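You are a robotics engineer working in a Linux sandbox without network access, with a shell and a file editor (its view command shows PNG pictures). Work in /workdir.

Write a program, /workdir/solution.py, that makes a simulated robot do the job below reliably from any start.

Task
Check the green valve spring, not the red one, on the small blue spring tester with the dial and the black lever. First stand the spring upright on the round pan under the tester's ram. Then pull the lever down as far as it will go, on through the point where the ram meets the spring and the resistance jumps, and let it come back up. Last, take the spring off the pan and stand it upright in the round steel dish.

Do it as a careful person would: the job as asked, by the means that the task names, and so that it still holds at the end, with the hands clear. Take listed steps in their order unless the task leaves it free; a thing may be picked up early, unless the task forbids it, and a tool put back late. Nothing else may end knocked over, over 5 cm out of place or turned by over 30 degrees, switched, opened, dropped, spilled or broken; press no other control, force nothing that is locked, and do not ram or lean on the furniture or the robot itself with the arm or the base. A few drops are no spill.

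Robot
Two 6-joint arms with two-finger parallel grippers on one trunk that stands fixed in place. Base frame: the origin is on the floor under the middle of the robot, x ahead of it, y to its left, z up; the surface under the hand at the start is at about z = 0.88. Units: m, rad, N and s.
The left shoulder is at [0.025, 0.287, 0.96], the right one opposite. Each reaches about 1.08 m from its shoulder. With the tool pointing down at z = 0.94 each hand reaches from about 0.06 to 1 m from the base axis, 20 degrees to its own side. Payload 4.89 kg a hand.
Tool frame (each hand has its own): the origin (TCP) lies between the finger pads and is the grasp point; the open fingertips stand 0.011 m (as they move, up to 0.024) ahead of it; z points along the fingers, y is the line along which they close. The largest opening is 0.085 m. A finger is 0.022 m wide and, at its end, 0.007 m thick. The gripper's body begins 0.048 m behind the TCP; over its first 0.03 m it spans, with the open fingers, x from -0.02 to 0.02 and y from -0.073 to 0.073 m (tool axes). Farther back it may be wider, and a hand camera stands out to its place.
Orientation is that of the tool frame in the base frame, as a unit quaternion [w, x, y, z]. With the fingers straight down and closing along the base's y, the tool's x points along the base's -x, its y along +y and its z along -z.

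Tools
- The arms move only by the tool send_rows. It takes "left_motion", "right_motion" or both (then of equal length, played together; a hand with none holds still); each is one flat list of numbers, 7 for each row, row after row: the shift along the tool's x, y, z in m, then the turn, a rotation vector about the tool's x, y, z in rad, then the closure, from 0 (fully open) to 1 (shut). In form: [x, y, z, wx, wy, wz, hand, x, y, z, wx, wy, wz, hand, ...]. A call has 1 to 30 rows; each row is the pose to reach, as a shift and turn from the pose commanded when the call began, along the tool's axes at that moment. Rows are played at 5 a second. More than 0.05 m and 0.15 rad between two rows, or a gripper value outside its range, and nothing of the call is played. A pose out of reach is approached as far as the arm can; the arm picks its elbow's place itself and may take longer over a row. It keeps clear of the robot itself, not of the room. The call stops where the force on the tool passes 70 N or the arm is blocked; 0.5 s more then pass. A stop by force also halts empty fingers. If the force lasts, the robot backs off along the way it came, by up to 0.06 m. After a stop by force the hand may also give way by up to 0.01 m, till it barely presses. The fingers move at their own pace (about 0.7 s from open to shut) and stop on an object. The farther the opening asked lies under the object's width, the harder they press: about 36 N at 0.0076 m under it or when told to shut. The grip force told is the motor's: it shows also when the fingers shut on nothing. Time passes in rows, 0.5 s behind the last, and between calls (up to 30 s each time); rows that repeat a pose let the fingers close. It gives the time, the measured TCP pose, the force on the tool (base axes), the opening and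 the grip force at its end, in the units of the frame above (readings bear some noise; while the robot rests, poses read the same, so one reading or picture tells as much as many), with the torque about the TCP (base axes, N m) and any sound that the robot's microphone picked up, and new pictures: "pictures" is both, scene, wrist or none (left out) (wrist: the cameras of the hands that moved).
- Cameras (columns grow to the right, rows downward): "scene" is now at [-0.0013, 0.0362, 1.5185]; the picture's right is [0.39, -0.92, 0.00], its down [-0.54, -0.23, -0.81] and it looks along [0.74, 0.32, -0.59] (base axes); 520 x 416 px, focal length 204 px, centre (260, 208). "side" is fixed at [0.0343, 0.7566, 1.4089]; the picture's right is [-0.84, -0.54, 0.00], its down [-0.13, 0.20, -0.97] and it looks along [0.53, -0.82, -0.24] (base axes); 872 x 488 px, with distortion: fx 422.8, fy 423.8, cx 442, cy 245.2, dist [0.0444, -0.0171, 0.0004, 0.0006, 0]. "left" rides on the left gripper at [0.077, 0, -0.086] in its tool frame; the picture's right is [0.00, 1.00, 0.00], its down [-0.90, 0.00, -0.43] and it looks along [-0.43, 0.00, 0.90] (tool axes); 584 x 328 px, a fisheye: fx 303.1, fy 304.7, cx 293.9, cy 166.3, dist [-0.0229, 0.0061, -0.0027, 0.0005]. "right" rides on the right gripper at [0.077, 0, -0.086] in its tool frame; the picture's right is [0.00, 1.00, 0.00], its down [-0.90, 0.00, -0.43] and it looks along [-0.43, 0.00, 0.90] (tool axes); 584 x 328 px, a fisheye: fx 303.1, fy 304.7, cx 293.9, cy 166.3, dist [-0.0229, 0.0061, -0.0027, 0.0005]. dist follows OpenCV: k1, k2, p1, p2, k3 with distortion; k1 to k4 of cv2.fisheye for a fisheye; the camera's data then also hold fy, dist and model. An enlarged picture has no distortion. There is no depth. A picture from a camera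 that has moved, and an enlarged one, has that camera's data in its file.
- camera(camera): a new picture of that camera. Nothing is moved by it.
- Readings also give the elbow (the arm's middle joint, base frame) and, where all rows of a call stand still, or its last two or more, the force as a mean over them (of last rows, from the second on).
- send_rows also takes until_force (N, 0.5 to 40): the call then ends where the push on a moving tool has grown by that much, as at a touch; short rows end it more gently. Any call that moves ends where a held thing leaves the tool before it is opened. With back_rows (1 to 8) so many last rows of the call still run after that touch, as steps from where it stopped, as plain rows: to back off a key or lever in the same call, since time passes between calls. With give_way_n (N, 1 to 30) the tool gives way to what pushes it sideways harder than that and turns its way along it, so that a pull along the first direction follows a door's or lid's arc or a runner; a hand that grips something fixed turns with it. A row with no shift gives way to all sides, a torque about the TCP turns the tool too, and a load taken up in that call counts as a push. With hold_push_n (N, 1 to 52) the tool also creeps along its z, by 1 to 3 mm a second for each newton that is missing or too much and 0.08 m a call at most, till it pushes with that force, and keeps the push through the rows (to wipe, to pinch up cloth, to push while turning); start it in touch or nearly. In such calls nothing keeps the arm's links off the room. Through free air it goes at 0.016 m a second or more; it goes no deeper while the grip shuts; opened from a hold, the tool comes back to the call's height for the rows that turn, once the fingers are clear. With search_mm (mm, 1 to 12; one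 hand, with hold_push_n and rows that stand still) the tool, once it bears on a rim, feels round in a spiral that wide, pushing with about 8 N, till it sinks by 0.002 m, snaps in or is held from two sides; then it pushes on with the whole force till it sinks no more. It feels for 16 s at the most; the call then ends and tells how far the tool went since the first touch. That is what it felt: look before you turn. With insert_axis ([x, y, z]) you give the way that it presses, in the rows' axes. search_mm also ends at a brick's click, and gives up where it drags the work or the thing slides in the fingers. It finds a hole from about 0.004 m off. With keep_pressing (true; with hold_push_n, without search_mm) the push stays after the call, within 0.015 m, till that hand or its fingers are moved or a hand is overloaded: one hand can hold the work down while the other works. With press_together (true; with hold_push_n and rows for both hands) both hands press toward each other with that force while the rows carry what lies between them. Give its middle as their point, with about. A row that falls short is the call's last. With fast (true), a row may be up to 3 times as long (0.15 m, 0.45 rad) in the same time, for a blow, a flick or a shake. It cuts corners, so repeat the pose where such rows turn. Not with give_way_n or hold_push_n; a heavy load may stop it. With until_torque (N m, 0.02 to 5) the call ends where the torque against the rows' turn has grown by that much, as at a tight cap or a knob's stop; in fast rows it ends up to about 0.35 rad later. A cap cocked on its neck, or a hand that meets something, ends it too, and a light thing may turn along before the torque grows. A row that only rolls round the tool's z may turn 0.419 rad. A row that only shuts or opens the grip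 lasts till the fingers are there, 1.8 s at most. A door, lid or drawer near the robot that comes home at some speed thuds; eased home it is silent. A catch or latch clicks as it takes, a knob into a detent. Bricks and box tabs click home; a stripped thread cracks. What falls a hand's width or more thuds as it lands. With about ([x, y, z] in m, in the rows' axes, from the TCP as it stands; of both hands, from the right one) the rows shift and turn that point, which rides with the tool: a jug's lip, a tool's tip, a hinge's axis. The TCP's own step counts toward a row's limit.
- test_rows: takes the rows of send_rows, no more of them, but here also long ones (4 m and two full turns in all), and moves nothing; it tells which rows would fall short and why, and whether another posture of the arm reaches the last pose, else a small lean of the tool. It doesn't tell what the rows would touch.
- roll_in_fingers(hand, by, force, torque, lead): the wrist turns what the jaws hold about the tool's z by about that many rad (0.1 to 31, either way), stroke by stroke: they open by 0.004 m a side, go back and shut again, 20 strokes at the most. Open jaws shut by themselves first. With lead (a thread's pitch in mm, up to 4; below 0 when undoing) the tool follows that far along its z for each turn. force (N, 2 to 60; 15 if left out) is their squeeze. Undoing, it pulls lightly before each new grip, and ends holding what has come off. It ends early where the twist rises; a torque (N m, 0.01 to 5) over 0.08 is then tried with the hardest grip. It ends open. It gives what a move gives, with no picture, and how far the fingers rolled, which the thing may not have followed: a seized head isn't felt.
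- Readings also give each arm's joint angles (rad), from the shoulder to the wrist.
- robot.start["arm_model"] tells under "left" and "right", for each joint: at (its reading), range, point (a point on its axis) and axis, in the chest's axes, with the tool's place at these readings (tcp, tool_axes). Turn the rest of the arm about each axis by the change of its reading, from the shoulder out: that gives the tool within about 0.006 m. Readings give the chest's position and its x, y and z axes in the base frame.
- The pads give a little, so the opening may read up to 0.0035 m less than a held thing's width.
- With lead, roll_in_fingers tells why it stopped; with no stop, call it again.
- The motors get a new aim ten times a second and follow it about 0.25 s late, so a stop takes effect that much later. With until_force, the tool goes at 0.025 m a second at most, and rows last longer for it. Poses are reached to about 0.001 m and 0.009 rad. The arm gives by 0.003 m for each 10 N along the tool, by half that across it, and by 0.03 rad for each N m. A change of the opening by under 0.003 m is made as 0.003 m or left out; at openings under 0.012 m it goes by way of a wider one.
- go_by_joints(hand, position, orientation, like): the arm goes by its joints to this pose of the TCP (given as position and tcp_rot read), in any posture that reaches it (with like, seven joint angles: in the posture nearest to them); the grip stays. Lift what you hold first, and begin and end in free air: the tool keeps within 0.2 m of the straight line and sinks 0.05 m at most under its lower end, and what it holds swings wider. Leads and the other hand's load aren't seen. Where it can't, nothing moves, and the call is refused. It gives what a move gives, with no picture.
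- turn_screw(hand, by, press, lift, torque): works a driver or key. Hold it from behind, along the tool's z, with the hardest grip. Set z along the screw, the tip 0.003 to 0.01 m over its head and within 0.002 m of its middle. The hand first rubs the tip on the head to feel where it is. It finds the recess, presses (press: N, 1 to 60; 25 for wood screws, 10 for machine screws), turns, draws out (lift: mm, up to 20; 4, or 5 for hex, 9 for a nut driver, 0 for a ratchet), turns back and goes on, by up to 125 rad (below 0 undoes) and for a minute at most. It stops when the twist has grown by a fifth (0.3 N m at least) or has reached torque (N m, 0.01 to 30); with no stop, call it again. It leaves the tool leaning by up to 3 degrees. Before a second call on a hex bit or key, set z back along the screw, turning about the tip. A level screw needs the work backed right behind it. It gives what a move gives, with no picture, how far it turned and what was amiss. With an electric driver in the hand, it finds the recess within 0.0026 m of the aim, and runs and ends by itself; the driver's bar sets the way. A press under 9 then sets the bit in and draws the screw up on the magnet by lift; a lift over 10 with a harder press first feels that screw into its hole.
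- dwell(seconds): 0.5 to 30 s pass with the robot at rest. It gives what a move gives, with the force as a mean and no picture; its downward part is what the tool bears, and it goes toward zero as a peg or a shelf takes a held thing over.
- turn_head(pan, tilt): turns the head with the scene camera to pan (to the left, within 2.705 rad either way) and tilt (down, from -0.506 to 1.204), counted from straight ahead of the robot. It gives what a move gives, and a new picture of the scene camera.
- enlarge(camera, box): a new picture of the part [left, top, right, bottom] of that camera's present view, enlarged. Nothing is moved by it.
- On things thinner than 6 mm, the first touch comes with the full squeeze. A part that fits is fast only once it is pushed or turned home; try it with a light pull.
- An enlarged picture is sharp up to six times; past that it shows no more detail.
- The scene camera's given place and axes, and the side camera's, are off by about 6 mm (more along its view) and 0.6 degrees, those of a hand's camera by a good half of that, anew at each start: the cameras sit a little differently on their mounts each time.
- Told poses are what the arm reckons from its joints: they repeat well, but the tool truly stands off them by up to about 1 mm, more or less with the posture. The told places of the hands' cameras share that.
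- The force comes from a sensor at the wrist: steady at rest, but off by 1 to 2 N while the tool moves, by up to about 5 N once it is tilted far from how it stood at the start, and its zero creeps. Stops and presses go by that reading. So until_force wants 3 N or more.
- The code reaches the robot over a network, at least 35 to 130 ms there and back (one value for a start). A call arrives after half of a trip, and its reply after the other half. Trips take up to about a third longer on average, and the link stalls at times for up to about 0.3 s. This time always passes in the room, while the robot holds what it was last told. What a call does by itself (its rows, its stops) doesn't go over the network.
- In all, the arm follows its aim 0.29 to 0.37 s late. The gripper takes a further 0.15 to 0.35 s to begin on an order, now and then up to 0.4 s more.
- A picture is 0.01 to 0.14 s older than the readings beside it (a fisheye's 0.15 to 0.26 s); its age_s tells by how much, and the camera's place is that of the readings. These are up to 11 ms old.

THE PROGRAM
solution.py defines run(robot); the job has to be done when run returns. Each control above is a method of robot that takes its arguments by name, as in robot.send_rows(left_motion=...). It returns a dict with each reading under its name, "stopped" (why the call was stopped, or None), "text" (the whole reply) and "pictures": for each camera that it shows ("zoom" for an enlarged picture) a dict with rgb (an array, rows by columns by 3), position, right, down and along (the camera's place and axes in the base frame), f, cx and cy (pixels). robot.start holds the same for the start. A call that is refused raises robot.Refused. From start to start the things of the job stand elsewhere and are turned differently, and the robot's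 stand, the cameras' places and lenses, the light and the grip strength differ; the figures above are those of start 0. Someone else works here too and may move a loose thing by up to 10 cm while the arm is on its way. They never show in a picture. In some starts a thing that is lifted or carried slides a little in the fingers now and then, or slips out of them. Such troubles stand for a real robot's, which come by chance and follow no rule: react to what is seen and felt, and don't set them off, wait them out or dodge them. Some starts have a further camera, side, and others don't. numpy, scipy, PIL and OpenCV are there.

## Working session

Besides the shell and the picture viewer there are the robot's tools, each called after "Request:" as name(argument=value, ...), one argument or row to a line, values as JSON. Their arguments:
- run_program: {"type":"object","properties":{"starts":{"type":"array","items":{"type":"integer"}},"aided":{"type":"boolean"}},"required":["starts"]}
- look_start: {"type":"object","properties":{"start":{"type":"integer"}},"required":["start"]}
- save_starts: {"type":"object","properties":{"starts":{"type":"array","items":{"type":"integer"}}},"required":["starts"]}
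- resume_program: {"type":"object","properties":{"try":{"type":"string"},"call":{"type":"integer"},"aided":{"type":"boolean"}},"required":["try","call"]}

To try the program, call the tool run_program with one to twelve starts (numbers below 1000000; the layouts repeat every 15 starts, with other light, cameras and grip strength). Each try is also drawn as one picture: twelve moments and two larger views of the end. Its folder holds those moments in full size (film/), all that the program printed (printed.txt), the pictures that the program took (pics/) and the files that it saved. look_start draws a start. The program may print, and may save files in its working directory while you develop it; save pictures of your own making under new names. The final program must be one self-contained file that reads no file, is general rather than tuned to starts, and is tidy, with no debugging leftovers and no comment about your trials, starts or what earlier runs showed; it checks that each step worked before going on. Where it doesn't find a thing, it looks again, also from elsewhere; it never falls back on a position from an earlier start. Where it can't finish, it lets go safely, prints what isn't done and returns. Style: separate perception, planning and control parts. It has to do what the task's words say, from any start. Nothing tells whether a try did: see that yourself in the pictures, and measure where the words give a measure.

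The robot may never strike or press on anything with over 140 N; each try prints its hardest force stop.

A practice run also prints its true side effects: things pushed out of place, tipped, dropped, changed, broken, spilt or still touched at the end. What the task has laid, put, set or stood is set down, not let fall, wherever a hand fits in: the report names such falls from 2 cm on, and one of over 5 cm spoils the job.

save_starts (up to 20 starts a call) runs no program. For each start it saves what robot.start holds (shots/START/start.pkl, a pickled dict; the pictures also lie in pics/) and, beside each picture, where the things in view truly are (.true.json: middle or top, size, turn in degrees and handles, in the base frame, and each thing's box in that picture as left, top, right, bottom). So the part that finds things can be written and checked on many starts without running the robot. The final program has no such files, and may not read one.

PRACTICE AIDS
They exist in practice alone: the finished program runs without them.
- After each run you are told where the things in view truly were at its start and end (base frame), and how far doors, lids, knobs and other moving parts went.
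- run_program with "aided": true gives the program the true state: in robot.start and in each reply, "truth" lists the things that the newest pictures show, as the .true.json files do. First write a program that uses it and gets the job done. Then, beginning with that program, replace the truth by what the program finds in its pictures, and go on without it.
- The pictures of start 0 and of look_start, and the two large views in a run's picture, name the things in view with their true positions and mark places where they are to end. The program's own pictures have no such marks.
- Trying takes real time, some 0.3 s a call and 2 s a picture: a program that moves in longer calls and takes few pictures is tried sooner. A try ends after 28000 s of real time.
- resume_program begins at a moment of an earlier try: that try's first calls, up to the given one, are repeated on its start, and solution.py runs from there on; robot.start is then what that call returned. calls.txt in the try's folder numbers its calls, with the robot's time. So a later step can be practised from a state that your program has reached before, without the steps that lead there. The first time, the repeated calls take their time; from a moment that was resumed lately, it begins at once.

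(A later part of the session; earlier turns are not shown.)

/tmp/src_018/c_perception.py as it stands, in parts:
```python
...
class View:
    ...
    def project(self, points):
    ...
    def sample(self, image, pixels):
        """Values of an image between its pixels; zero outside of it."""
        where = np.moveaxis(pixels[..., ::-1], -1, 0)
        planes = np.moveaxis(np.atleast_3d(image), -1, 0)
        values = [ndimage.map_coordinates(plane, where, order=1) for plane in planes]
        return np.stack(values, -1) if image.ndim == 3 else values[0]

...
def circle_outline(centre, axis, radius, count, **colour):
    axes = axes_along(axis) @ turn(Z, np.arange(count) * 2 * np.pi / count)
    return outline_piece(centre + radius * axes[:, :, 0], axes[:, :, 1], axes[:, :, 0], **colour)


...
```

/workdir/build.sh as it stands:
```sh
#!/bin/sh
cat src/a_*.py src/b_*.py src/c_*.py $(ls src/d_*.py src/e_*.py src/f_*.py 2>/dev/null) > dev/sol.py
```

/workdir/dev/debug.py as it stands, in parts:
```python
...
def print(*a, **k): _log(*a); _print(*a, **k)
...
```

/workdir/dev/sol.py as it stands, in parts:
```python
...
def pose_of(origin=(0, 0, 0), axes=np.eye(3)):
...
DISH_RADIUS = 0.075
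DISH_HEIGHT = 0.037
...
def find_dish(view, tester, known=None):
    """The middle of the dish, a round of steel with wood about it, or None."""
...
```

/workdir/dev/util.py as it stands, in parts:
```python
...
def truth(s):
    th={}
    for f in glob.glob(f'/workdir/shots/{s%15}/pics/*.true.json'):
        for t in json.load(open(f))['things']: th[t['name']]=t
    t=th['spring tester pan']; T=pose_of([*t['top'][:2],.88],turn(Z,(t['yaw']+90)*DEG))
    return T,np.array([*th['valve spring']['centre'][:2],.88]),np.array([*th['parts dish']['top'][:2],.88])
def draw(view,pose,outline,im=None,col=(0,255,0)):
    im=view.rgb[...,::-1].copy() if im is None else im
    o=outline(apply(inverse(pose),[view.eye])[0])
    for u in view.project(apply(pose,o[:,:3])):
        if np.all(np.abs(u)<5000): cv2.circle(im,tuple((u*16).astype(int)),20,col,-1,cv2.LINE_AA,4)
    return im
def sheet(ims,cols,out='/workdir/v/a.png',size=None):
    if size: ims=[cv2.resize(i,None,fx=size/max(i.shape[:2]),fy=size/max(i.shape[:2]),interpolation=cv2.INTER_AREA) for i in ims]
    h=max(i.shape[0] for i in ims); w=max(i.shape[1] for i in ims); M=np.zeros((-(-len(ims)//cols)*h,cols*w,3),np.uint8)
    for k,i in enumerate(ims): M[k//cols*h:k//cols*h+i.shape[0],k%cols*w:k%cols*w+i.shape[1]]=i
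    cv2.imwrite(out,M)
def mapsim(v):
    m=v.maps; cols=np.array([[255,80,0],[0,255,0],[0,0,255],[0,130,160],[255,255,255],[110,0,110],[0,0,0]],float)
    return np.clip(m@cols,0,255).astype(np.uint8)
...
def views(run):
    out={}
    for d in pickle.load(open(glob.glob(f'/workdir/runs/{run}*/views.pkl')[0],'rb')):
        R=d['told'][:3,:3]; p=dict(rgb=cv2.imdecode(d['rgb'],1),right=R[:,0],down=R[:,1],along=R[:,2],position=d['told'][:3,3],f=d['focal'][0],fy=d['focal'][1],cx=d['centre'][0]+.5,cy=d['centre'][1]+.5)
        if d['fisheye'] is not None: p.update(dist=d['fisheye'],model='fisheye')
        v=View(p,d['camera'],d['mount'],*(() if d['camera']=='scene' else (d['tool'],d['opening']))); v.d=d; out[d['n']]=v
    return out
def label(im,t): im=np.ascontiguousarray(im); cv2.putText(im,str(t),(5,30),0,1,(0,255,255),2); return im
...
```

```bash
cd /workdir && grep -v "aim\|travel" runs/018_start100/log.txt | head -36 | cut -c1-200; ls runs/018_start100; cat src/c_world.py src/c_zeyes.py
```

```text
[  3   0.0]  see#3 scene G (array([ 0.567, -0.038,  0.9  ]), 1) R [ 0.595 -0.167  0.9  ] D [0.635 0.156 0.897]
[ 22  24.4] pads [ 0.2566 -2.8721 -4.0024] 1.0
[ 22  24.4]  see#10 scene G (array([ 0.559, -0.043,  0.898]), 1) R - D [0.629 0.15  0.895]
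[ 22  24.4]  see#14 scene G (array([ 0.559, -0.043,  0.898]), 1) R [ 0.587 -0.172  0.898] D [0.63  0.15  0.895]
[ 22  24.4]  see#18 scene G (array([ 0.558, -0.043,  0.898]), 1) R [ 0.587 -0.173  0.898] D [0.63  0.15  0.895]
[ 22  24.4]  see#22 scene G (array([ 0.559, -0.043,  0.898]), 1) R - D [0.63  0.15  0.895]
[ 22  24.4]  see#9 right G - R - D -
[ 22  24.4]  see#13 right G (array([ 0.562, -0.043,  0.898]), 1) R [ 0.588 -0.171  0.898] D [0.63  0.15  0.895]
[ 22  24.4]  see#17 right G (array([ 0.562, -0.043,  0.898]), 1) R [ 0.589 -0.171  0.898] D [0.63  0.148 0.895]
[ 22  24.4]  see#21 right G (array([ 0.561, -0.042,  0.898]), 1) R [ 0.588 -0.171  0.898] D [0.629 0.151 0.895]
[ 22  24.4] survey True right tester [ 0.7544 -0.0498  0.8806] yaw 0.06 mount [ 0.0002 -0.0027 -0.004  -0.0028 -0.0039  0.0033]
[ 22  24.4] transfer 1.0s ('at [ 0.557 -0.048  0.907] z [ 0.59  0.71 -0.39] y [ 0.77 -0.64  0.  ] open 56 worth 10.4 q5 -0.9', True)
[ 25  48.3]  see#25 right G (array([ 0.562, -0.043,  0.898]), 1) R - D [0.643 0.185 0.895]
[ 27  52.1]  see#27 right G (array([ 0.562, -0.043,  0.898]), 1) R [0.833 0.463 0.899] D [0.642 0.182 0.895]
[ 30  60.0]  see#30 right G (array([ 0.563, -0.043,  0.898]), 1) R - D [0.629 0.154 0.895]
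[ 31  64.4] clasp True 0.0355 30.9 F [ 1.7 -1.5 -3.1]
[ 35  69.9]  see#35 right G - R - D [0.643 0.184 0.895]
[ 35  69.9] grip False c [-6.   0.  12.6] pitch 23.8 true [] w 0.0355
[ 35  69.9] unload 0.2s at [ 0.747 -0.056  0.993] z [ 0.7   0.59 -0.4 ] y [ 0.64 -0.77  0.  ] open 56 worth 9.0 q5 -1.0
[ 37  74.0]  see#37 right G - R - D -
[ 37  74.0] grip True c [-5.9  0.  11.7] pitch 23.6 true [] w 0.0355
[ 39  77.9]  see#39 right G - R - D -
[ 39  77.9] grip True c [-5.8  0.  12.2] pitch 23.8 true [] w 0.0355
[ 41  81.8] STOP stopped in row 9 (right hand): the force on the tool changed by as much as was asked; the 
[ 41  84.2] feel True left 33.7 F [ 1.8 -1.1 -2.3] T [ 0.36 -0.29  0.27]
[ 46  91.5]  see#46 right G (array([ 0.754, -0.051,  0.983]), 1) R - D -
[ 46  91.5] lever 0.8s at [ 0.669 -0.097  1.276] z [-0.13  0.78 -0.61] y [0.71 0.5  0.5 ] open 56 worth 36.2 q5 0.7
[ 52 113.0] clasp True 0.0254 30.8 F [ 1.  -2.7 -1.2]
[ 86 179.6] lever at -1.2
[ 87 179.6]  see#87 right G (array([ 0.753, -0.05 ,  0.983]), 1) R - D -
[ 87 179.6] transfer 1.7s ('at [ 0.746 -0.051  0.996] z [ 0.93  0.16 -0.34] y [ 0.17 -0.98  0.  ] open 56 worth 8.7 q5 -1.8', True)
[ 90 189.8]  see#90 right G (array([ 0.752, -0.051,  0.983]), 1) R - D -
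[ 92 197.7]  see#92 right G (array([ 0.753, -0.051,  0.983]), 1) R - D -
[ 95 206.7]  see#95 right G (array([ 0.754, -0.051,  0.983]), 1) R - D -
[ 96 215.2] clasp True 0.0355 30.2 F [ 1.4 -1.2 -3.2]
[100 220.8]  see#100 right G - R - D -
calls.txt
film
film.png
log.txt
pics
printed.txt
solution.py
views.pkl

@dataclass
class World:
    """What is known of the bench. A thing that has not been found is None."""
    tester: np.ndarray
    clutter: Clutter = None
    dish: np.ndarray = None
    green: np.ndarray = None
    reds: tuple = ()  # every place where a red spring was seen
    lever: float = 0.0

    def supports(self):
        """The things that a spring can stand on or be hidden by."""
        dish = [] if self.dish is None else [Group(pose_of(self.dish), DISH)]
        return [Group(self.tester, TESTER_BODY + (PAN_SEAT,))] + dish

    def obstacles(self):
        """All but the lever and the green spring, which the hand has to close in on."""
        bench = Box((-2, -2, 0), (2, 2, self.tester[2, 3]))
        return self.supports() + [Group(red, [SPRING]) for red in self.reds] + [bench, self.clutter]

    def clouds(self):
        """Convex clouds of points that cover the known things."""
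        placed = [(self.tester, TESTER_BODY), (self.tester @ lever_swing(self.lever), TESTER_LEVER),
                  *((spring, [SPRING]) for spring in (self.green, *self.reds)),
                  (None if self.dish is None else pose_of(self.dish), DISH)]
        return [apply(pose, solid.skin(0.02))
                for pose, solids in placed if pose is not None for solid in solids]

    def update(self, view, holding=False):
        """Take in what a view shows of the loose things; tells whether the green one shows."""
        dish = find_dish(view, self.tester, self.dish)
        self.dish = self.dish if dish is None else dish
        red, quality = find_spring(view, RED, self.tester, self.supports())
        if red is not None:
            others = [old for old in self.reds
                      if np.linalg.norm(spring_middle(old) - spring_middle(red)) > 0.035]
            if quality > 0.6 or len(others) == len(self.reds):
                self.reds = (*others, red)
        if holding:
            return False
        green, _ = find_spring(view, GREEN, self.tester, self.supports(), self.green)
        self.green = self.green if green is None else green
        return green is not None


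class Eyes:
    """Takes pictures and keeps the corrections of the cameras' mounts."""

    def __init__(self, robot):
        self.robot = robot
        self.mounts = {name: np.zeros(6) for name in ("scene", "left", "right")}
        self.head = View(robot.start["pictures"]["scene"], "scene")

    def _view(self, camera, box, *hand):
        if box is None:
            picture = self.robot.camera(camera=camera)["pictures"][camera]
        else:
            box = [int(edge) for edge in box]
            picture = self.robot.enlarge(camera=camera, box=box)["pictures"]["zoom"]
        return View(picture, camera, self.mounts[camera], *hand)

    def from_hand(self, hand, wide=False):
        """The hand camera's whole picture, or its middle square enlarged."""
        height, width = self.robot.start["pictures"][hand.name]["rgb"].shape[:2]
        box = None if wide else [(width - height) / 2, 0, (width + height) / 2, height]
        return self._view(hand.name, box, hand.pose, hand.opening)

    def turn_head(self, pan, tilt):
        reply = self.robot.turn_head(pan=float(pan), tilt=float(np.clip(tilt, 0, 1.2)))
        self.head = View(reply["pictures"]["scene"], "scene")
        return self.head

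    def face(self, point):
        x, y, z = point - self.head.eye
        self.turn_head(np.arctan2(y, x), np.arctan2(-z, np.hypot(x, y)))

    def from_head(self, points):
        """The head camera's picture, enlarged to where the points show."""
        pixels = np.clip(self.head.project(points), 0, self.head.size)
        return self._view("scene", [*pixels.min(0), *pixels.max(0)])

    def whole_scene(self):
        return self._view("scene", None)

    def overview(self, tester):
        return self.from_head(apply(tester, lattice([-0.38, 0.12], [-0.48, 0.48], [0, 0.15])))

    def search_tester(self):
        """The tester's pose to a centimetre or two, from the head camera, or None."""
        start_pan = np.arctan2(self.head.pose[1, 2], self.head.pose[0, 2])
        for turn_by, tilt in [(None, None), *product((0, 0.6, -0.6, 1.2, -1.2), (0.6, 0.35))]:
            view = self.head if turn_by is None else self.turn_head(start_pan + turn_by, tilt)
            guess = spot_tester(view)
            if guess is None:
                continue
            self.face(apply(guess, [(-0.1, 0, 0.05)])[0])
            closer = self.from_head(apply(guess, lattice([-0.16, 0.16], [-0.2, 0.2], [0, 0.33])))
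            tester, quality = fit_tester([closer], guess, [0.03, 0.02, 0.012, 0.008, 0.005])
            if quality > 0.5:
                return tester, closer
        return None
```

```bash
cd /workdir && cat src/c_things.py; cat dev/show.py
```

```text
def find_lever(view, tester):
    """How far down the lever is, going by the foot of the ram that it drives, or None."""
    def fit(drop):
        return fit_outline([view], ram_outline, lambda shift: tester @ pose_of(shift - drop * Z),
                           [0.001, 0.001, 0.004], [0.003, 0.002, 0.001])

    pose, quality = max(map(fit, np.linspace(0, RAM_TRAVEL, 11)), key=lambda found: found[1])
    return (tester - pose)[2, 3] / RAM_TRAVEL * LEVER_TRAVEL if quality > 0.7 else None


# ---- The dish -------------------------------------------------------------------------

def find_dish(view, tester, known=None):
    """The middle of the dish, a round of steel with wood about it, or None."""
    spots = apply(tester, lattice(*WORK_AREA, [0]))
    spots = spots[Group(tester, [PLATE]).distance(spots) > DISH_FLOOR_RADIUS - 0.02]
    if known is not None:
        spots = spots[np.linalg.norm(spots - known, axis=1) < 0.14]
    ring = turn(Z, np.arange(24) * np.pi / 12)[:, :, 0]
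    inner = np.vstack([ring * radius + DISH_HEIGHT * Z for radius in (0.02, 0.045, 0.065)])
    outer = ring * (DISH_RADIUS + 0.014) + DISH_HEIGHT * Z / 2
    seen = view.free * (1 - view.cover([apply(tester, box.skin(0.05)) for box in (PLATE, BASE)]))
    steel = np.maximum(view.maps[..., STEEL], view.maps[..., GREEN])
    scores = np.ones(len(spots))
    for image, mask, points in ((steel, view.free, inner), (view.maps[..., WOOD], seen, outer)):
        pixels = view.project(spots[:, None] + points)
        shown = view.sample(mask, pixels).mean(1)
        scores *= view.sample(image * mask, pixels).mean(1) / np.maximum(shown, 0.5)
    if scores.max() < 0.55:
        return None
    guess = spots[scores.argmax()]
    rim = circle_outline(DISH_HEIGHT * Z, Z, DISH_RADIUS, 72)
    pose, quality = fit_outline([view], lambda eye: rim, lambda values: pose_of(guess + [*values, 0]),
                                [0.02, 0.02], [0.014, 0.009, 0.005, 0.003])
    shown = view.sample(view.free, view.project(apply(pose, rim[:, :3]))).mean()
    return pose[:3, 3] if scores.max() * quality * shown > (0.45 if known is None else 0.27) else None


# ---- The springs ----------------------------------------------------------------------

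class SpringEvidence:
    """Scores poses of a spring by casting the rays of a patch of pixels at them."""

    def __init__(self, view, paint, middle, solids, cap_gain=0.5):
        half = 0.055 * view.pixels_per_metre(middle)
        pixels = view.project(middle) + lattice(*[np.linspace(-half, half, 44)] * 2)
        pixels = pixels[view.sample(view.free, pixels) > 0.5]
        self.view, self.rays = view, view.rays(pixels)
        self.cell = (2 * half / 43 / view.focal[0]) ** 2
        self.depth = trace(solids, view.eye, self.rays) + 0.004
        maps = view.sample(view.maps, pixels)
        self.painted = maps[:, paint]
        black = maps[:, DARK] * (1 - maps[:, WOOD])
        coil = 2 * self.painted - (1 - self.painted) * (1 - black)
        cap = (1 + cap_gain) * maps[:, STEEL] * (1 - self.painted) - 1
        mirror = 0.2 * (1 - maps[:, WOOD]) - 0.1 - 2 * self.painted
        foot = 1.3 * black * (1 - self.painted) - 1
        hole = 3 * np.maximum(maps[:, DARK], self.painted) - 0.5
        self.gains = np.stack([foot, coil, cap, hole, mirror]).astype(np.float32)

    def parts(self, poses):
        """For each pose and ray, the part that it meets and whether that shows.

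        0 is the foot, 1 the coil, 2 the cap, 3 its hole, and 4 either end of a lying
        spring, which may mirror the bench.
        """
        eye = rotate(np.swapaxes(poses[:, :3, :3], 1, 2), self.view.eye - poses[:, :3, 3])
        ex, ey, ez = eye.T[:, :, None].astype(np.float32)
        dx, dy, dz = np.moveaxis((self.rays @ poses[:, :3, :3]).astype(np.float32), -1, 0)
        flat = dx ** 2 + dy ** 2 + 1e-9
        closest = -(ex * dx + ey * dy) / flat
        inside = SPRING_RADIUS ** 2 - (ex + closest * dx) ** 2 - (ey + closest * dy) ** 2
        half = np.sqrt(np.maximum(inside, 0) / flat)
        ends = -ez / (dz + 1e-9), (SPRING_LENGTH - ez) / (dz + 1e-9)
        entry = np.maximum(closest - half, np.minimum(*ends))
        shown = (entry < np.minimum(closest + half, np.maximum(*ends))) & (entry < self.depth)
        height = ez + entry * dz
        on_cap = height > SPRING_LENGTH - SPRING_DISC
        in_hole = on_cap & (np.hypot(ex + entry * dx, ey + entry * dy) < CAP_HOLE_RADIUS)
        parts = (height > SPRING_DISC).astype(int) + on_cap + in_hole
        return np.where((parts != 1) & (np.abs(poses[:, 2, 2:3]) < 0.5), 4, parts), shown

    def score(self, poses):
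        parts, shown = self.parts(poses)
        return np.sum(self.gains[parts, np.arange(len(self.rays))] * shown, axis=1)

    def climb(self, place, values, steps):
        """The best pose near the given values, by ever finer grids, with its score."""
        grid = lattice(*[np.arange(-2, 3) * step if step else [0] for step in steps])
        for scale in (1, 0.5, 0.25, 0.1):
            scores = self.score(place(values + scale * grid))
            values = values + scale * grid[scores.argmax()]
        return values, scores.max()

    def convinced(self, pose):
        """Whether enough painted coil shows there, and little paint beside it."""
        parts, shown = self.parts(pose[None])
        coil = (shown & (parts == 1))[0]
        paint = self.painted[coil].sum()
        area = paint * self.cell * np.sum((pose[:3, 3] - self.view.eye) ** 2)
        return (area > 6e-5 and paint > 0.2 * coil.sum() and paint > 0.5 * self.painted.sum()
                and self.score(pose[None])[0] > 0.1 * shown.sum())


def spring_outline(eye):
    cap = circle_outline(SPRING_LENGTH * Z, Z, SPRING_RADIUS, 40)
    foot = circle_outline(0 * Z, Z, SPRING_RADIUS, 32, colour=DARK)
    coil = Rod(SPRING_DISC * Z, (SPRING_LENGTH - SPRING_DISC) * Z, COIL_RADIUS)
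    hole = circle_outline(SPRING_LENGTH * Z, Z, CAP_HOLE_RADIUS, 12)
    pieces = [cap, hole] if eye[2] > SPRING_LENGTH + 0.02 else [end_outline(cap, Z, eye)]
    pieces.append(end_outline(foot, -Z, eye))
    if np.hypot(*eye[:2]) > 2 * SPRING_RADIUS:
        pieces.append(rod_outline(coil, eye, 10))
    return np.vstack(pieces)


def resting_poses(values, tester, solids):
    """Spring poses for rows of x and y of its middle, its heading and its tilt."""
    axes = turn(Z, values[..., 2]) @ turn(Y, values[..., 3])
    middle = values[..., :3] * [1, 1, 0] + (tester[2, 3] + 0.1) * Z
    drop = np.minimum(trace(solids, middle, -Z), 0.1)
    rise = np.where(np.abs(axes[..., 2, 2]) > 0.5, SPRING_LENGTH / 2, SPRING_RADIUS)
    middle = middle + (rise - drop)[..., None] * Z
    return pose_of(middle - axes[..., 2] * SPRING_LENGTH / 2, axes)


def paint_blobs(view, paint):
    """The middle pixels of the larger patches of a paint, largest first."""
    mask = (view.maps[..., paint] * view.free > 0.4).astype(np.uint8)
    count, labels = cv2.connectedComponents(cv2.dilate(mask, np.ones((9, 9))))
    areas = ndimage.sum_labels(mask, labels, np.arange(1, count))
    return [np.array(ndimage.center_of_mass(mask, labels, index + 1))[::-1]
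            for index in np.argsort(-areas)[:5] if areas[index] > 8]


def spring_candidates(view, paint, tester, solids):
    """For the first patch of the paint that is a spring: each stance's pose, score and fit."""
    def place(values):
        return resting_poses(values, tester, solids)

    stances = [[(0, 0)], [(0, np.pi)]]
    stances += [[(heading + change, np.pi / 2) for change in (-0.26, 0, 0.26)]
                for heading in np.arange(4) * np.pi / 4]
    offsets = lattice(*[np.linspace(-0.018, 0.018, 5)] * 2)
    for blob in paint_blobs(view, paint):
        middles = [view.at_height(blob, tester[2, 3] + lift + 0.022) for lift in (0, PAN_SEAT.end[2])]
        local = apply(inverse(tester), middles)
        if not in_work_area(local[0]) and BASE.distance(local[1]) > 0.06:
            continue
        middles = middles if BASE.distance(local[1]) < 0.06 else middles[:1]
        evidence = SpringEvidence(view, paint, middles[-1], solids)
        fits = []
        for middle, stance in product(middles, stances):
            starts = np.array([(*(middle[:2] + offset), *way) for offset in offsets for way in stance])
            steps = [0.005, 0.005, 0.15 * (len(stance) > 1), 0]
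            fits.append(evidence.climb(place, starts[evidence.score(place(starts)).argmax()], steps))
        best, top_score = max(fits, key=lambda fit: fit[1])
        if evidence.convinced(place(best)):
            return [(*fit_spring(view, place, each, solids), share * score / top_score)
                    for values, score in fits if score > 0.6 * top_score
                    for each, share in either_end(view, place, values)]
    return []


def rim_shine(view, spring):
    """How bright the picture is where the steel rim of the cap would be."""
    rings = np.vstack([circle_outline(height * Z, Z, SPRING_RADIUS, 40)
                       for height in SPRING_LENGTH + np.linspace(-0.006, 0.002, 7)])
    facing = dot(rings[:, 6:9], unit(apply(inverse(spring), [view.eye]) - rings[:, :3]))
    pixels = view.project(apply(spring, rings[facing >= np.percentile(facing, 72), :3]))
    shine = view.sample(view.rgb[..., 2] * (1 - view.maps[..., WOOD]) * view.free, pixels)
    return np.percentile(shine, 92) + 10


def either_end(view, place, values):
    """A lying spring's values both ways round, each with how well its rims agree."""
    if not is_lying(place(values)):
        return [(values, 1.0)]
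    both = values, values + [0, 0, np.pi, 0]
    shines = np.array([rim_shine(view, place(each)) for each in both])
    return [(each, share) for each, share in zip(both, shines / shines.max()) if share > 0.6]


def fit_spring(view, place, values, solids):
    """A spring's pose refined on the part of its outline that shows, and how well that fits."""
    guess = place(values)
    outline = spring_outline(apply(inverse(guess), [view.eye])[0])
    outline = outline[is_unscreened(view, apply(guess, outline[:, :3]), solids)]
    return fit_outline([view], lambda eye: outline, lambda change: place(values + [*change, 0]),
                       [0.002, 0.002, 0.05], [0.003, 0.002, 0.0012])


def find_spring(view, paint, tester, solids, expected=None):
    """The pose of the spring of that paint in any stance, or None, and how well it fits."""
    def likelihood(candidate):
        pose, quality, score = candidate
        as_expected = expected is not None and is_same_stance(pose, expected, 0.012)
        usual = np.interp(pose[2, 2], [-1, 0, 1], [0.7, 1, 1.25])
        return score * np.sqrt(quality + 0.1) * usual * (1 + 0.5 * as_expected)

    return max(spring_candidates(view, paint, tester, solids), key=likelihood, default=(None, 0))[:2]


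def find_spring_by_outline(view, expected):
    """A spring's pose close to the expected one, for views that show no paint, or None."""
    pose, quality = fit_outline([view], spring_outline, lambda change: shifted(expected, [*change, 0]),
                                [0.003, 0.003], [0.005, 0.003, 0.002, 0.0012])
    return pose if quality > 0.64 else None


def is_unscreened(view, points, solids):
    sights = points - view.eye
    return trace(solids, view.eye, unit(sights)) > np.linalg.norm(sights, axis=1) - 0.008


def is_in_sight(view, spring, solids):
    """Whether most of a spring would show in the view."""
    points = apply(spring, SPRING.skin(0.02))
    in_frame = view.sample(view.free, view.project(points))
    return np.mean(is_unscreened(view, points, solids) * in_frame) > 0.55


def between_fingers(held):
    """A spring's pose in the tool frame, squared up as the flat pads make it."""
    axis = unit(held[:3, 2] * (Y if is_held_by_ends(held) else X + Z))
    side = X if is_held_by_ends(held) else Y
    axes = np.column_stack([np.cross(side, axis), side, axis])
    return pose_of(spring_middle(held) * (X + Z) - axis * SPRING_LENGTH / 2, axes)


def find_held_spring(view, expected):
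    """The green spring's pose in the tool frame, near the expected one, or None."""
    tool, centre = view.tool, pose_of(spring_middle(expected))

    def place(values):
        slide = pose_of(values[..., :3], turn(Y, values[..., 3]))
        return tool @ centre @ slide @ inverse(centre) @ expected

    fingers = [Group(tool, finger_boxes(view.opening))]
    evidence = SpringEvidence(view, GREEN, (tool @ centre)[:3, 3], fingers, cap_gain=0.1)
    slides = np.linspace(-0.021, 0.021, 15)
    starts = lattice(slides, [0], slides, [*np.linspace(-0.9, 0.9, 13), np.pi])
    scores = evidence.score(place(starts))
    guesses = [np.zeros(4)]
    for _ in range(3):
        guesses.append(evidence.climb(place, starts[scores.argmax()], [0.002, 0.002, 0.002, 0.06])[0])
        scores[np.abs(starts - starts[scores.argmax()]) @ [1, 0, 1, 0.03] < 0.012] = -np.inf
    fits = [fit_outline([view], spring_outline, lambda change: place(guess + change),
                        [0.003, 0.003, 0.003, 0.08], [0.003, 0.002, 0.001, 0.0007]) for guess in guesses]
    fits = [(pose, quality) for pose, quality in fits
            if quality > 0.4 and evidence.convinced(pose) and is_between_pads(inverse(tool) @ pose)]
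    if not fits:
        return None
    pose, _ = max(fits, key=lambda fit: fit[1] * evidence.score(fit[0][None])[0]
                  * (1 + 0.2 * is_same_stance(fit[0], tool @ expected, 0.004)))
    return between_fingers(inverse(tool) @ pose)


# ---- Everything else on the bench -----------------------------------------------------

class Clutter:
    """The room that other things may take up: all that hides the bench top's wood.

    Each sighting is a view with the point clouds of the known things in it, which count
    as see-through. What lies behind the work area is taken to be solid.
    """
    CELL = 0.01

    def __init__(self, tester, sightings):
        self.tester = tester
        ticks = [np.arange(-0.5, 0.16, self.CELL), np.arange(-0.7, 0.7, self.CELL),
                 np.arange(0, 0.36, self.CELL)]
        self.corner = np.array([tick[0] for tick in ticks])
        cells = apply(tester, lattice(*ticks)).reshape(*map(len, ticks), 3)
        clear = np.zeros(cells.shape[:3], bool)
        for view, known in sightings:
            bare = (view.maps[..., WOOD] > 0.5) | (cv2.dilate(view.cover(known), np.ones((7, 7))) > 0)
            bare = cv2.morphologyEx(bare.astype(np.float32), cv2.MORPH_OPEN, np.ones((5, 5)))
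            clear |= view.sample(bare * view.free, view.project(cells)) > 0.5
        self.wood = ndimage.binary_opening(clear[..., 0], np.ones((3, 3)), border_value=1)
        clear[..., 0] = self.wood
        on_bench = np.cumsum(self.wood[:, np.abs(ticks[1]) < 0.3].mean(1) > 0.5) > 2
        self.front = ticks[0][on_bench.argmax()] - 2.5 * self.CELL
        taken = (np.cumsum(clear, axis=2) == 0) & on_bench[:, None, None]
        breadth = ndimage.maximum_filter(ndimage.distance_transform_edt(taken[..., 0]), 5) * self.CELL
        taken &= ticks[2] < 4 * breadth[..., None]  # nothing tall stands on a sliver
        taken[..., 1:] |= taken[..., :-1].copy()
        footprints = cv2.morphologyEx(taken[..., 0].astype(np.uint8), cv2.MORPH_CLOSE, np.ones((5, 5)))
        machines = cv2.morphologyEx(footprints, cv2.MORPH_OPEN, np.ones((13, 13))) > 0
        taken[machines] = True
        taken[:-3, :, 4:20] |= machines[3:, :, None]  # knobs and handles stand out at the front
        self.gaps = (ndimage.distance_transform_edt(~taken) - 0.5) * self.CELL

    def _indices(self, points):
        local = (points - self.tester[:3, 3]) @ self.tester[:3, :3]
        return local, np.moveaxis((local - self.corner) / self.CELL, -1, 0)

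    def distance(self, points):
        local, indices = self._indices(points)
        inside = np.clip(indices.T, 0, np.array(self.gaps.shape) - 1).T
        gaps = np.hypot(ndimage.map_coordinates(self.gaps, inside, order=1),
                        np.linalg.norm(indices - inside, axis=0) * self.CELL)
        return np.minimum(gaps, TESTER_BACK - local[..., 0])

    def inland(self, points):
        """How far each point is behind the bench's front edge."""
        return self._indices(points)[0][..., 0] - self.front

    def elbow_room(self, points):
        """How far the bare bench top reaches round each point."""
        room = ndimage.distance_transform_edt(self.wood) * self.CELL
        return ndimage.map_coordinates(room, self._indices(points)[1][:2], order=1)

from util import *
ims=[]
for a in sys.argv[2:]:
    r,ns=a.split(':'); V=views(r)
    for n in ns.split(','):
        ims.append(label(V[int(n)].rgb[...,::-1],r[-2:]+':'+n))
c=int(sys.argv[1]); sheet(ims,c,size=min(584,1500//c))
```

```bash
cd /workdir/dev && python3 show.py 3 018_start100:25,27,30,35,102,113 && cat util.py
```

```text
import json,pickle,glob,time,sys,os
import sol
from sol import *
np.set_printoptions(precision=4,suppress=True,linewidth=170)
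def pic(path):
    d=json.load(open(path[:-4]+'.json')); d['rgb']=cv2.imread(path)[...,::-1].copy(); return d
def hand_parts(p,opening=0.085):
    v=View(p,'x'); tool=v.told@inverse(HAND_CAMERA)
    return [apply(tool,b.skin(0.02)) for b in finger_boxes(opening)]
def truth(s):
    th={}
    for f in glob.glob(f'/workdir/shots/{s%15}/pics/*.true.json'):
        for t in json.load(open(f))['things']: th[t['name']]=t
    t=th['spring tester pan']; T=pose_of([*t['top'][:2],.88],turn(Z,(t['yaw']+90)*DEG))
    return T,np.array([*th['valve spring']['centre'][:2],.88]),np.array([*th['parts dish']['top'][:2],.88])
def draw(view,pose,outline,im=None,col=(0,255,0)):
    im=view.rgb[...,::-1].copy() if im is None else im
    o=outline(apply(inverse(pose),[view.eye])[0])
    for u in view.project(apply(pose,o[:,:3])):
        if np.all(np.abs(u)<5000): cv2.circle(im,tuple((u*16).astype(int)),20,col,-1,cv2.LINE_AA,4)
    return im
def sheet(ims,cols,out='/workdir/v/a.png',size=None):
    if size: ims=[cv2.resize(i,None,fx=size/max(i.shape[:2]),fy=size/max(i.shape[:2]),interpolation=cv2.INTER_AREA) for i in ims]
    h=max(i.shape[0] for i in ims); w=max(i.shape[1] for i in ims); M=np.zeros((-(-len(ims)//cols)*h,cols*w,3),np.uint8)
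    for k,i in enumerate(ims): M[k//cols*h:k//cols*h+i.shape[0],k%cols*w:k%cols*w+i.shape[1]]=i
    cv2.imwrite(out,M)
def mapsim(v):
    m=v.maps; cols=np.array([[255,80,0],[0,255,0],[0,0,255],[0,130,160],[255,255,255],[110,0,110],[0,0,0]],float)
    return np.clip(m@cols,0,255).astype(np.uint8)
def start(s): return pickle.load(open(f'/workdir/shots/{s}/start.pkl','rb'))
def arms(d):
    chest=pose_of(d['chest position'],np.array(d['chest axes']).T); return {n:Arm(d['arm_model'][n],chest) for n in('left','right')}
def scene_world(s):
    d=start(s); T,g,di=truth(s); v=View(d['pictures']['scene'],'scene'); mounts={'scene':np.zeros(6)}
    fit_outline([v],tester_outline,lambda x:T,[1.],[.025,.015,.008,.005],mounts)
    w=World(T); w.update(v); w.dish=di; w.green=pose_of(g); w.clutter=Clutter(T,[(v,w.clouds())]); return d,w,v
def views(run):
    out={}
    for d in pickle.load(open(glob.glob(f'/workdir/runs/{run}*/views.pkl')[0],'rb')):
        R=d['told'][:3,:3]; p=dict(rgb=cv2.imdecode(d['rgb'],1),right=R[:,0],down=R[:,1],along=R[:,2],position=d['told'][:3,3],f=d['focal'][0],fy=d['focal'][1],cx=d['centre'][0]+.5,cy=d['centre'][1]+.5)
        if d['fisheye'] is not None: p.update(dist=d['fisheye'],model='fisheye')
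        v=View(p,d['camera'],d['mount'],*(() if d['camera']=='scene' else (d['tool'],d['opening']))); v.d=d; out[d['n']]=v
    return out
def label(im,t): im=np.ascontiguousarray(im); cv2.putText(im,str(t),(5,30),0,1,(0,255,255),2); return im
def greens(v): return [np.array(t['centre']) for t in v.d['truth'] if t['name']=='valve spring']
def run_world(run,upto=None):
    V=views(run); ns=sorted(V); k=next(i for i in range(3,len(ns)) if V[ns[i]].camera!='scene' and np.any(V[ns[i]].d['mount'])); v1=V[ns[k]]
    T=v1.d['tester']; mounts={v1.camera:v1.d['mount'],'scene':np.zeros(6)}
    S=[V[ns[1]]]+[V[n] for n in ns[2:k] if V[n].d['wide']]
    fit_outline([V[ns[0]]],tester_outline,lambda x:T,[1.],[.015,.008,.005,.003],ms:={'scene':np.zeros(6)}); mounts.update(ms); w=World(T)
    for v in sorted(S,key=lambda v:v.camera!='scene'): v.remount(mounts[v.camera]); w.update(v)
    w.clutter=Clutter(T,[(v,w.clouds()) for v in S]); return w,V
```

View /workdir/v/a.png

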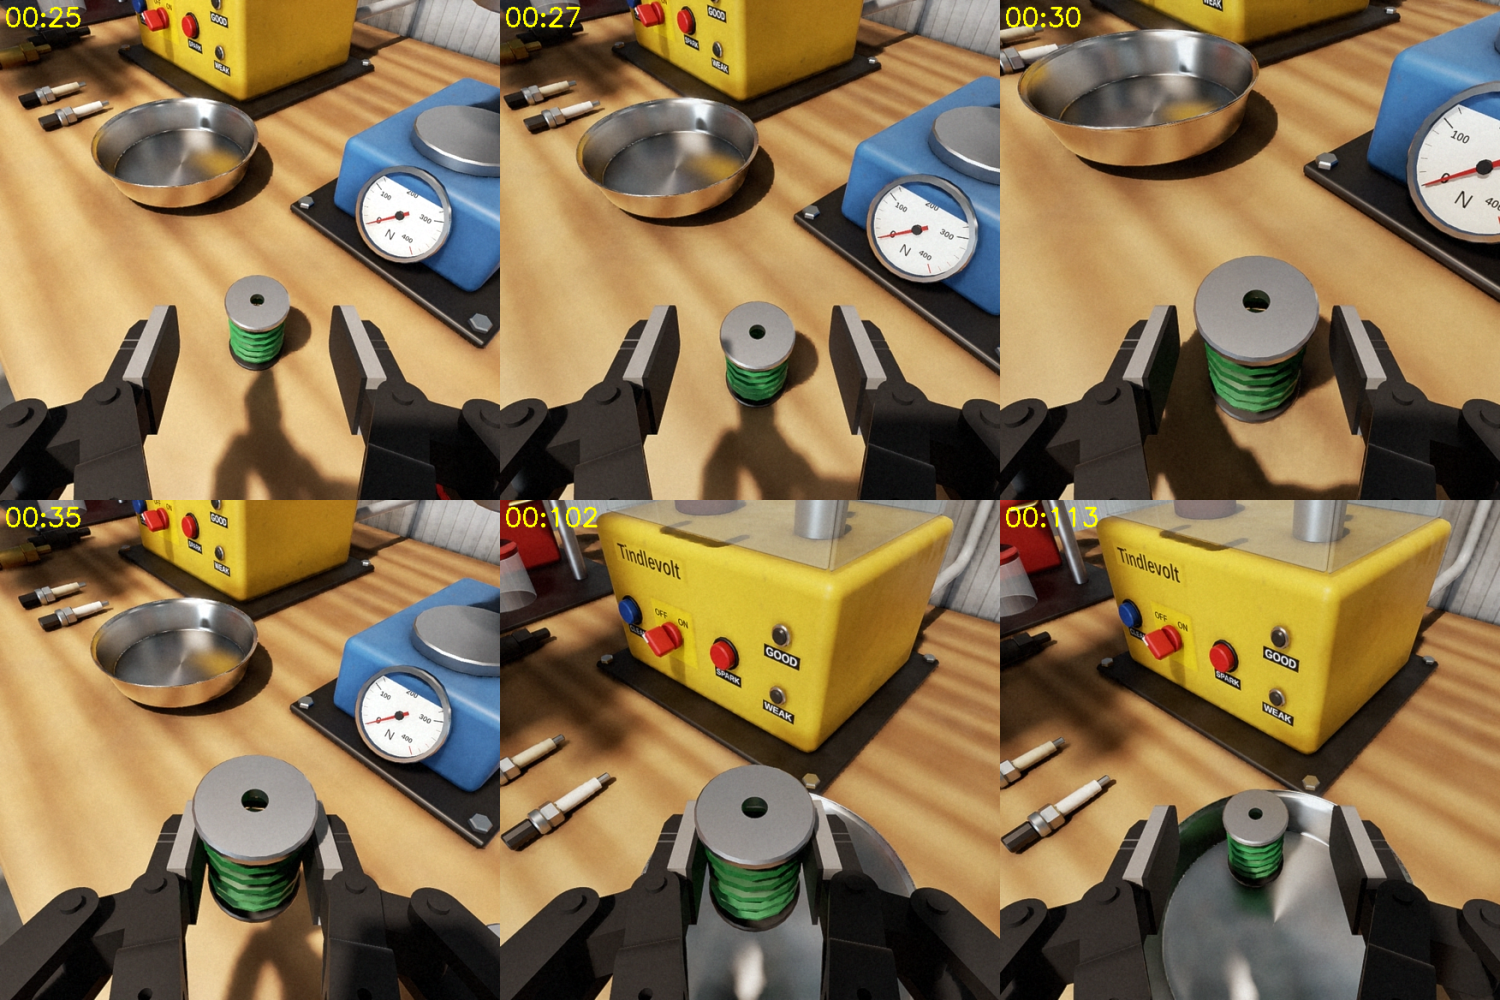

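```bash
cd /workdir && nproc && ./build.sh; cd dev && cat > d1.py <<'E'
from util import *
from multiprocessing import Pool
runs=[os.path.basename(r) for r in sorted(glob.glob('/workdir/runs/01[5-8]_start*'))]
def one(r):
    s=int(r.split('start')[1]); V=views(r+'/../'+r) ; T,g,di=truth(s); out=[]
    for n,v in V.items():
        Tt=v.d['tester']
        if Tt is None or not np.any(v.d['mount']) or n%int(sys.argv[1]): continue
        if not v.sample(np.ones(v.rgb.shape[:2],np.float32),v.project(di[None]+.02*Z))[0]>.5: continue
        k=np.array([*di[:2],Tt[2,3]]); t=time.time()
        a=find_dish(v,Tt,k); b=find_dish(v,Tt,k+[.04,-.05,0])
        e=lambda p: np.nan if p is None else np.linalg.norm((p-k)[:2])*1e3
        out.append((r,n,v.camera,v.d['wide'],e(a),e(b),time.time()-t))
    return out
R=sum(Pool(2).map(one,runs,1),[]); pickle.dump(R,open('/tmp/d1.pkl','wb'))
for col in (4,5):
  for cam in ('scene','hand'):
    E=np.array([r[col] for r in R if (r[2]=='scene')==(cam=='scene')]); print(col,cam,len(E),'none',np.isnan(E).sum(),'pct',np.nanpercentile(E,[50,90,99]),'>6:',(E>6).sum(),'>12:',(E>12).sum())
print(np.mean([r[6] for r in R]))
for r in R:
    if r[4]>8 or r[5]>8: print(r[:4],'%.0f %.0f'%r[4:6])
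E
sed -i "s#glob.glob(f'/workdir/runs/{run}\*/views.pkl')\[0\]#sorted(glob.glob(f'/workdir/runs/{run}*/views.pkl'),key=len)[0]#" util.py; sed -i "s#views(r+'/../'+r)#views(r)#" d1.py; time python3 d1.py 1; grep -n "def fit_outline" -A62 ../src/c_perception.py
```

```text
2
4 scene 25 none 5 pct [ 2.4657  5.6844 62.5358] >6: 2 >12: 2
4 hand 271 none 137 pct [ 2.6428 11.6824 40.7703] >6: 25 >12: 13
5 scene 25 none 4 pct [  2.5381  14.0448 148.3814] >6: 3 >12: 3
5 hand 271 none 137 pct [ 2.6428 11.6824 40.7703] >6: 25 >12: 13
0.06903308871630076
('016_start10', 25, 'right', False) 39 39
('016_start10', 27, 'right', False) 41 41
('016_start10', 35, 'right', False) 41 41
('016_start11', 66, 'scene', True) 74 74
('016_start16', 118, 'right', False) 11 11
('016_start16', 124, 'right', False) 12 12
('016_start16', 130, 'right', False) 12 12
('016_start16', 136, 'right', False) 13 13
('016_start16', 142, 'right', False) 13 13
('016_start16', 148, 'right', False) 14 14
('016_start16', 154, 'right', False) 12 12
('016_start16', 160, 'right', False) 13 13
('016_start16', 184, 'right', False) 11 11
('016_start16', 190, 'right', False) 11 11
('016_start16', 196, 'right', False) 13 13
('018_start100', 25, 'right', False) 41 41
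('018_start100', 27, 'right', False) 38 38
('018_start100', 35, 'right', False) 40 40
('018_start100', 115, 'scene', False) nan 167
('018_start100', 119, 'scene', False) 14 14
('018_start107', 25, 'right', False) 9 9
200:def fit_outline(views, outline, place, spread, reaches, mounts=None):
201-    """Move a model till its outline lies on edges; gives its pose and the share that does.
202-
203-    outline(eye) is in the model's frame, place(values) is its pose, and spread tells how
204-    far each value may be from zero. The mounts, if given, are refined along with it.
205-    """
206-    cameras = sorted({view.camera for view in views}) if mounts is not None else []
207-    count = len(spread)
208-    spread = np.concatenate([spread] + [MOUNT_SPREAD[name == "scene"] for name in cameras])
209-    values = prior = np.concatenate([np.zeros(count)] + [mounts[name] for name in cameras])
210-
211-    def set_up(trial):
212-        for index, name in enumerate(cameras):
213-            mounts[name] = trial[count + 6 * index:][:6]
214-        for view in views if cameras else ():
215-            view.remount(mounts[view.camera])
216-        return place(trial[:count])
217-
218-    def misses(trial):
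219-        pose = set_up(trial)
220-        return np.concatenate([dot(view.project(apply(pose, points)) - found, normals)
221-                               for view, (points, normals, found, _) in zip(views, matches)])
222-
223-    for reach in reaches:
224-        pose = set_up(values)
225-        matches = [match_edges(view, pose, outline(apply(inverse(pose), [view.eye])[0]), reach)
226-                   for view in views]
227-        weights = np.concatenate([match[3] for match in matches])
228-        if len(weights) < 12:
229-            return pose, 0.0
230-        scale = np.concatenate([np.full(len(match[3]), view.pixels_per_metre(pose[:3, 3]))
231-                                for view, match in zip(views, matches)])
232-        tolerance = np.maximum(0.3 * reach * scale, 0.8)
233-        slopes = np.column_stack([misses(values + step) for step in np.diag(spread * 1e-3)])
234-        slopes = (slopes - misses(values)[:, None]) / 1e-3
235-        for _ in range(4):
236-            miss = misses(values)
237-            trust = 0.2 * weights / (tolerance ** 2 + miss ** 2)
238-            values = values - spread * np.linalg.solve(
239-                slopes.T @ (trust[:, None] * slopes) + np.eye(len(values)),
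240-                slopes.T @ (trust * miss) + (values - prior) / spread)
241-    on_edge = np.abs(misses(values)) < np.maximum(0.0008 * scale, 1.3)
242-    return set_up(values), float(np.mean(weights * on_edge))
243-
244-
245-def pad_outline(eye):
246-    """The edges of both open finger pads that the hand's camera sees, in the tool frame."""
247-    (under, inner, back), (top, outer, tip) = OPEN_PAD.low, OPEN_PAD.high
248-    edges = [((under, inner, back), (under, inner, tip - 0.004), -X - Y, DARK),
249-             ((under + 0.003, inner, tip), (top - 0.003, inner, tip), Z - Y, DARK),
250-             ((top, inner, back), (top, outer, back), -Z, PLAIN)]
251-    return np.vstack([side_outline(Rod(side * start, side * end, 0), side * outward, 10, colour=colour)
252-                      for side in (X + Y + Z, X - Y + Z) for start, end, outward, colour in edges])
253-
254-
255-def fit_hand_mount(views):
256-    """How a hand's camera is shifted on its mount, from its views of the open fingers."""
257-    view, tool = copy(views[-1]), views[-1].tool
258-    view.rgb, view.tool = np.max([each.rgb for each in views], axis=0), None
259-    view.remount(np.zeros(6))
260-
261-    def silhouette(eye):
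262-        return pad_outline(eye)[pad_outline(eye)[:, 9] == DARK]
real	0m15.721s
user	0m27.739s
sys	0m2.303s
```

```bash
cd /workdir/dev && cat > d2.py <<'E'
from util import *
ims=[]
rim = circle_outline(DISH_HEIGHT * Z, Z, DISH_RADIUS, 72)
for a in sys.argv[1:]:
    r,ns=a.split(':'); V=views(r); T,g,di=truth(int(r.split('start')[1]))
    for n in ns.split(','):
        v=V[int(n)]; Tt=v.d['tester']; k=np.array([*di[:2],Tt[2,3]]); p=find_dish(v,Tt,k)
        im=draw(v,pose_of(k),lambda e:rim)
        if p is not None: draw(v,pose_of(p),lambda e:rim,im,(0,0,255))
        ims+=[label(im,r[-3:]+':'+n),mapsim(v)]
sheet(ims,4,size=400)
E
python3 d2.py 018_start100:25,115,119 016_start16:118,148 016_start11:66 018_start107:25; grep -n "def match_edges" -B32 -A36 ../src/c_perception.py
```

```text
141-
142-
143-def side_outline(rod, normal, count, **colour):
144-    points = np.linspace(rod.start, rod.end, count + 2)[1:-1] + rod.radius * normal
145-    return outline_piece(points, unit(rod.end - rod.start), normal, **colour)
146-
147-
148-def rod_outline(rod, eye, count, **colour):
149-    return np.vstack([side_outline(rod, n, count, **colour) for n in grazing_normals(rod, eye)])
150-
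151-
152-def box_outline(box, fillet, eye, count, **colour):
153-    """The silhouette of a box with rounded edges."""
154-    corners = np.array([box.low, box.high]) + [[fillet], [-fillet]]
155-    pieces = []
156-    for along, first, second in product(range(3), (0, 1), (0, 1)):
157-        others = [axis for axis in range(3) if axis != along]
158-        ends = corners.copy()
159-        ends[:, others] = corners[[first, second], others]
160-        edge = Rod(ends[0], ends[1], fillet)
161-        for normal in grazing_normals(edge, eye):
162-            if np.all(normal[others] * [2 * first - 1, 2 * second - 1] > 0):
163-                pieces.append(side_outline(edge, normal, count, **colour))
164-    return np.vstack(pieces)
165-
166-
167-def unhidden(outline, solids, eye):
168-    """The part of an outline that the solids do not hide from the eye."""
169-    sight = unit(eye - outline[:, :3])[:, None] * np.arange(0.003, 0.25, 0.004)[:, None]
170-    return outline[nearest(solids, outline[:, None, :3] + sight).min(1) > -0.0012]
171-
172-
173:def match_edges(view, pose, outline, reach):
174-    """Look across the outline for edges: points, normals, pixels found and their weights."""
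175-    points = outline[:, :3]
176-    pixels = view.project(apply(pose, points))
177-    ahead, out = (view.project(apply(pose, points + 1e-4 * outline[:, i:i + 3])) - pixels
178-                  for i in (3, 6))
179-    normals = unit(ahead[:, ::-1] * [1, -1])
180-    normals *= np.where(dot(normals, out) < 0, -1, 1)[:, None]
181-    shown = view.sample(view.free, pixels) > 0.5
182-    points, pixels, normals, tags = points[shown], pixels[shown], normals[shown], outline[shown, 9:]
183-    reach = int(np.clip(reach * view.pixels_per_metre(pose[:3, 3]), 2, 60))
184-    steps = np.arange(-reach - 3, reach + 4)
185-    probes = np.clip(pixels[:, None] + steps[:, None] * normals[:, None], 0, view.size - 1)
186-    tone = view.sample(view.tone, probes)
187-    contrast = np.linalg.norm(tone[:, 4:-2] - tone[:, 2:-4], axis=-1)
188-    rows, colours = np.arange(len(points)), tags[:, 0].astype(int)
189-    colour = view.sample(view.maps, probes)[rows, :, colours]
190-    expected = np.clip((colour[:, :-6] - colour[:, 6:]) * tags[:, 1:], 0, 1)
191-    contrast *= np.where(colours[:, None] == PLAIN, 1, expected)
192-    best = np.argmax(np.sqrt(contrast) * (1 - 0.5 * (steps[3:-3] / reach) ** 2), axis=1)
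193-    around = np.clip(best[:, None] + np.arange(-1, 2), 0, 2 * reach)
194-    mass = contrast[rows[:, None], around] ** 2 + 1e-9
195-    offsets = dot(mass, around - reach) / mass.sum(1)
196-    weights = ramp(contrast[rows, best], 0.04, 0.16)
197-    return points, normals, pixels + offsets[:, None] * normals, weights
198-
199-
200-def fit_outline(views, outline, place, spread, reaches, mounts=None):
201-    """Move a model till its outline lies on edges; gives its pose and the share that does.
202-
203-    outline(eye) is in the model's frame, place(values) is its pose, and spread tells how
204-    far each value may be from zero. The mounts, if given, are refined along with it.
205-    """
206-    cameras = sorted({view.camera for view in views}) if mounts is not None else []
207-    count = len(spread)
208-    spread = np.concatenate([spread] + [MOUNT_SPREAD[name == "scene"] for name in cameras])
209-    values = prior = np.concatenate([np.zeros(count)] + [mounts[name] for name in cameras])
```

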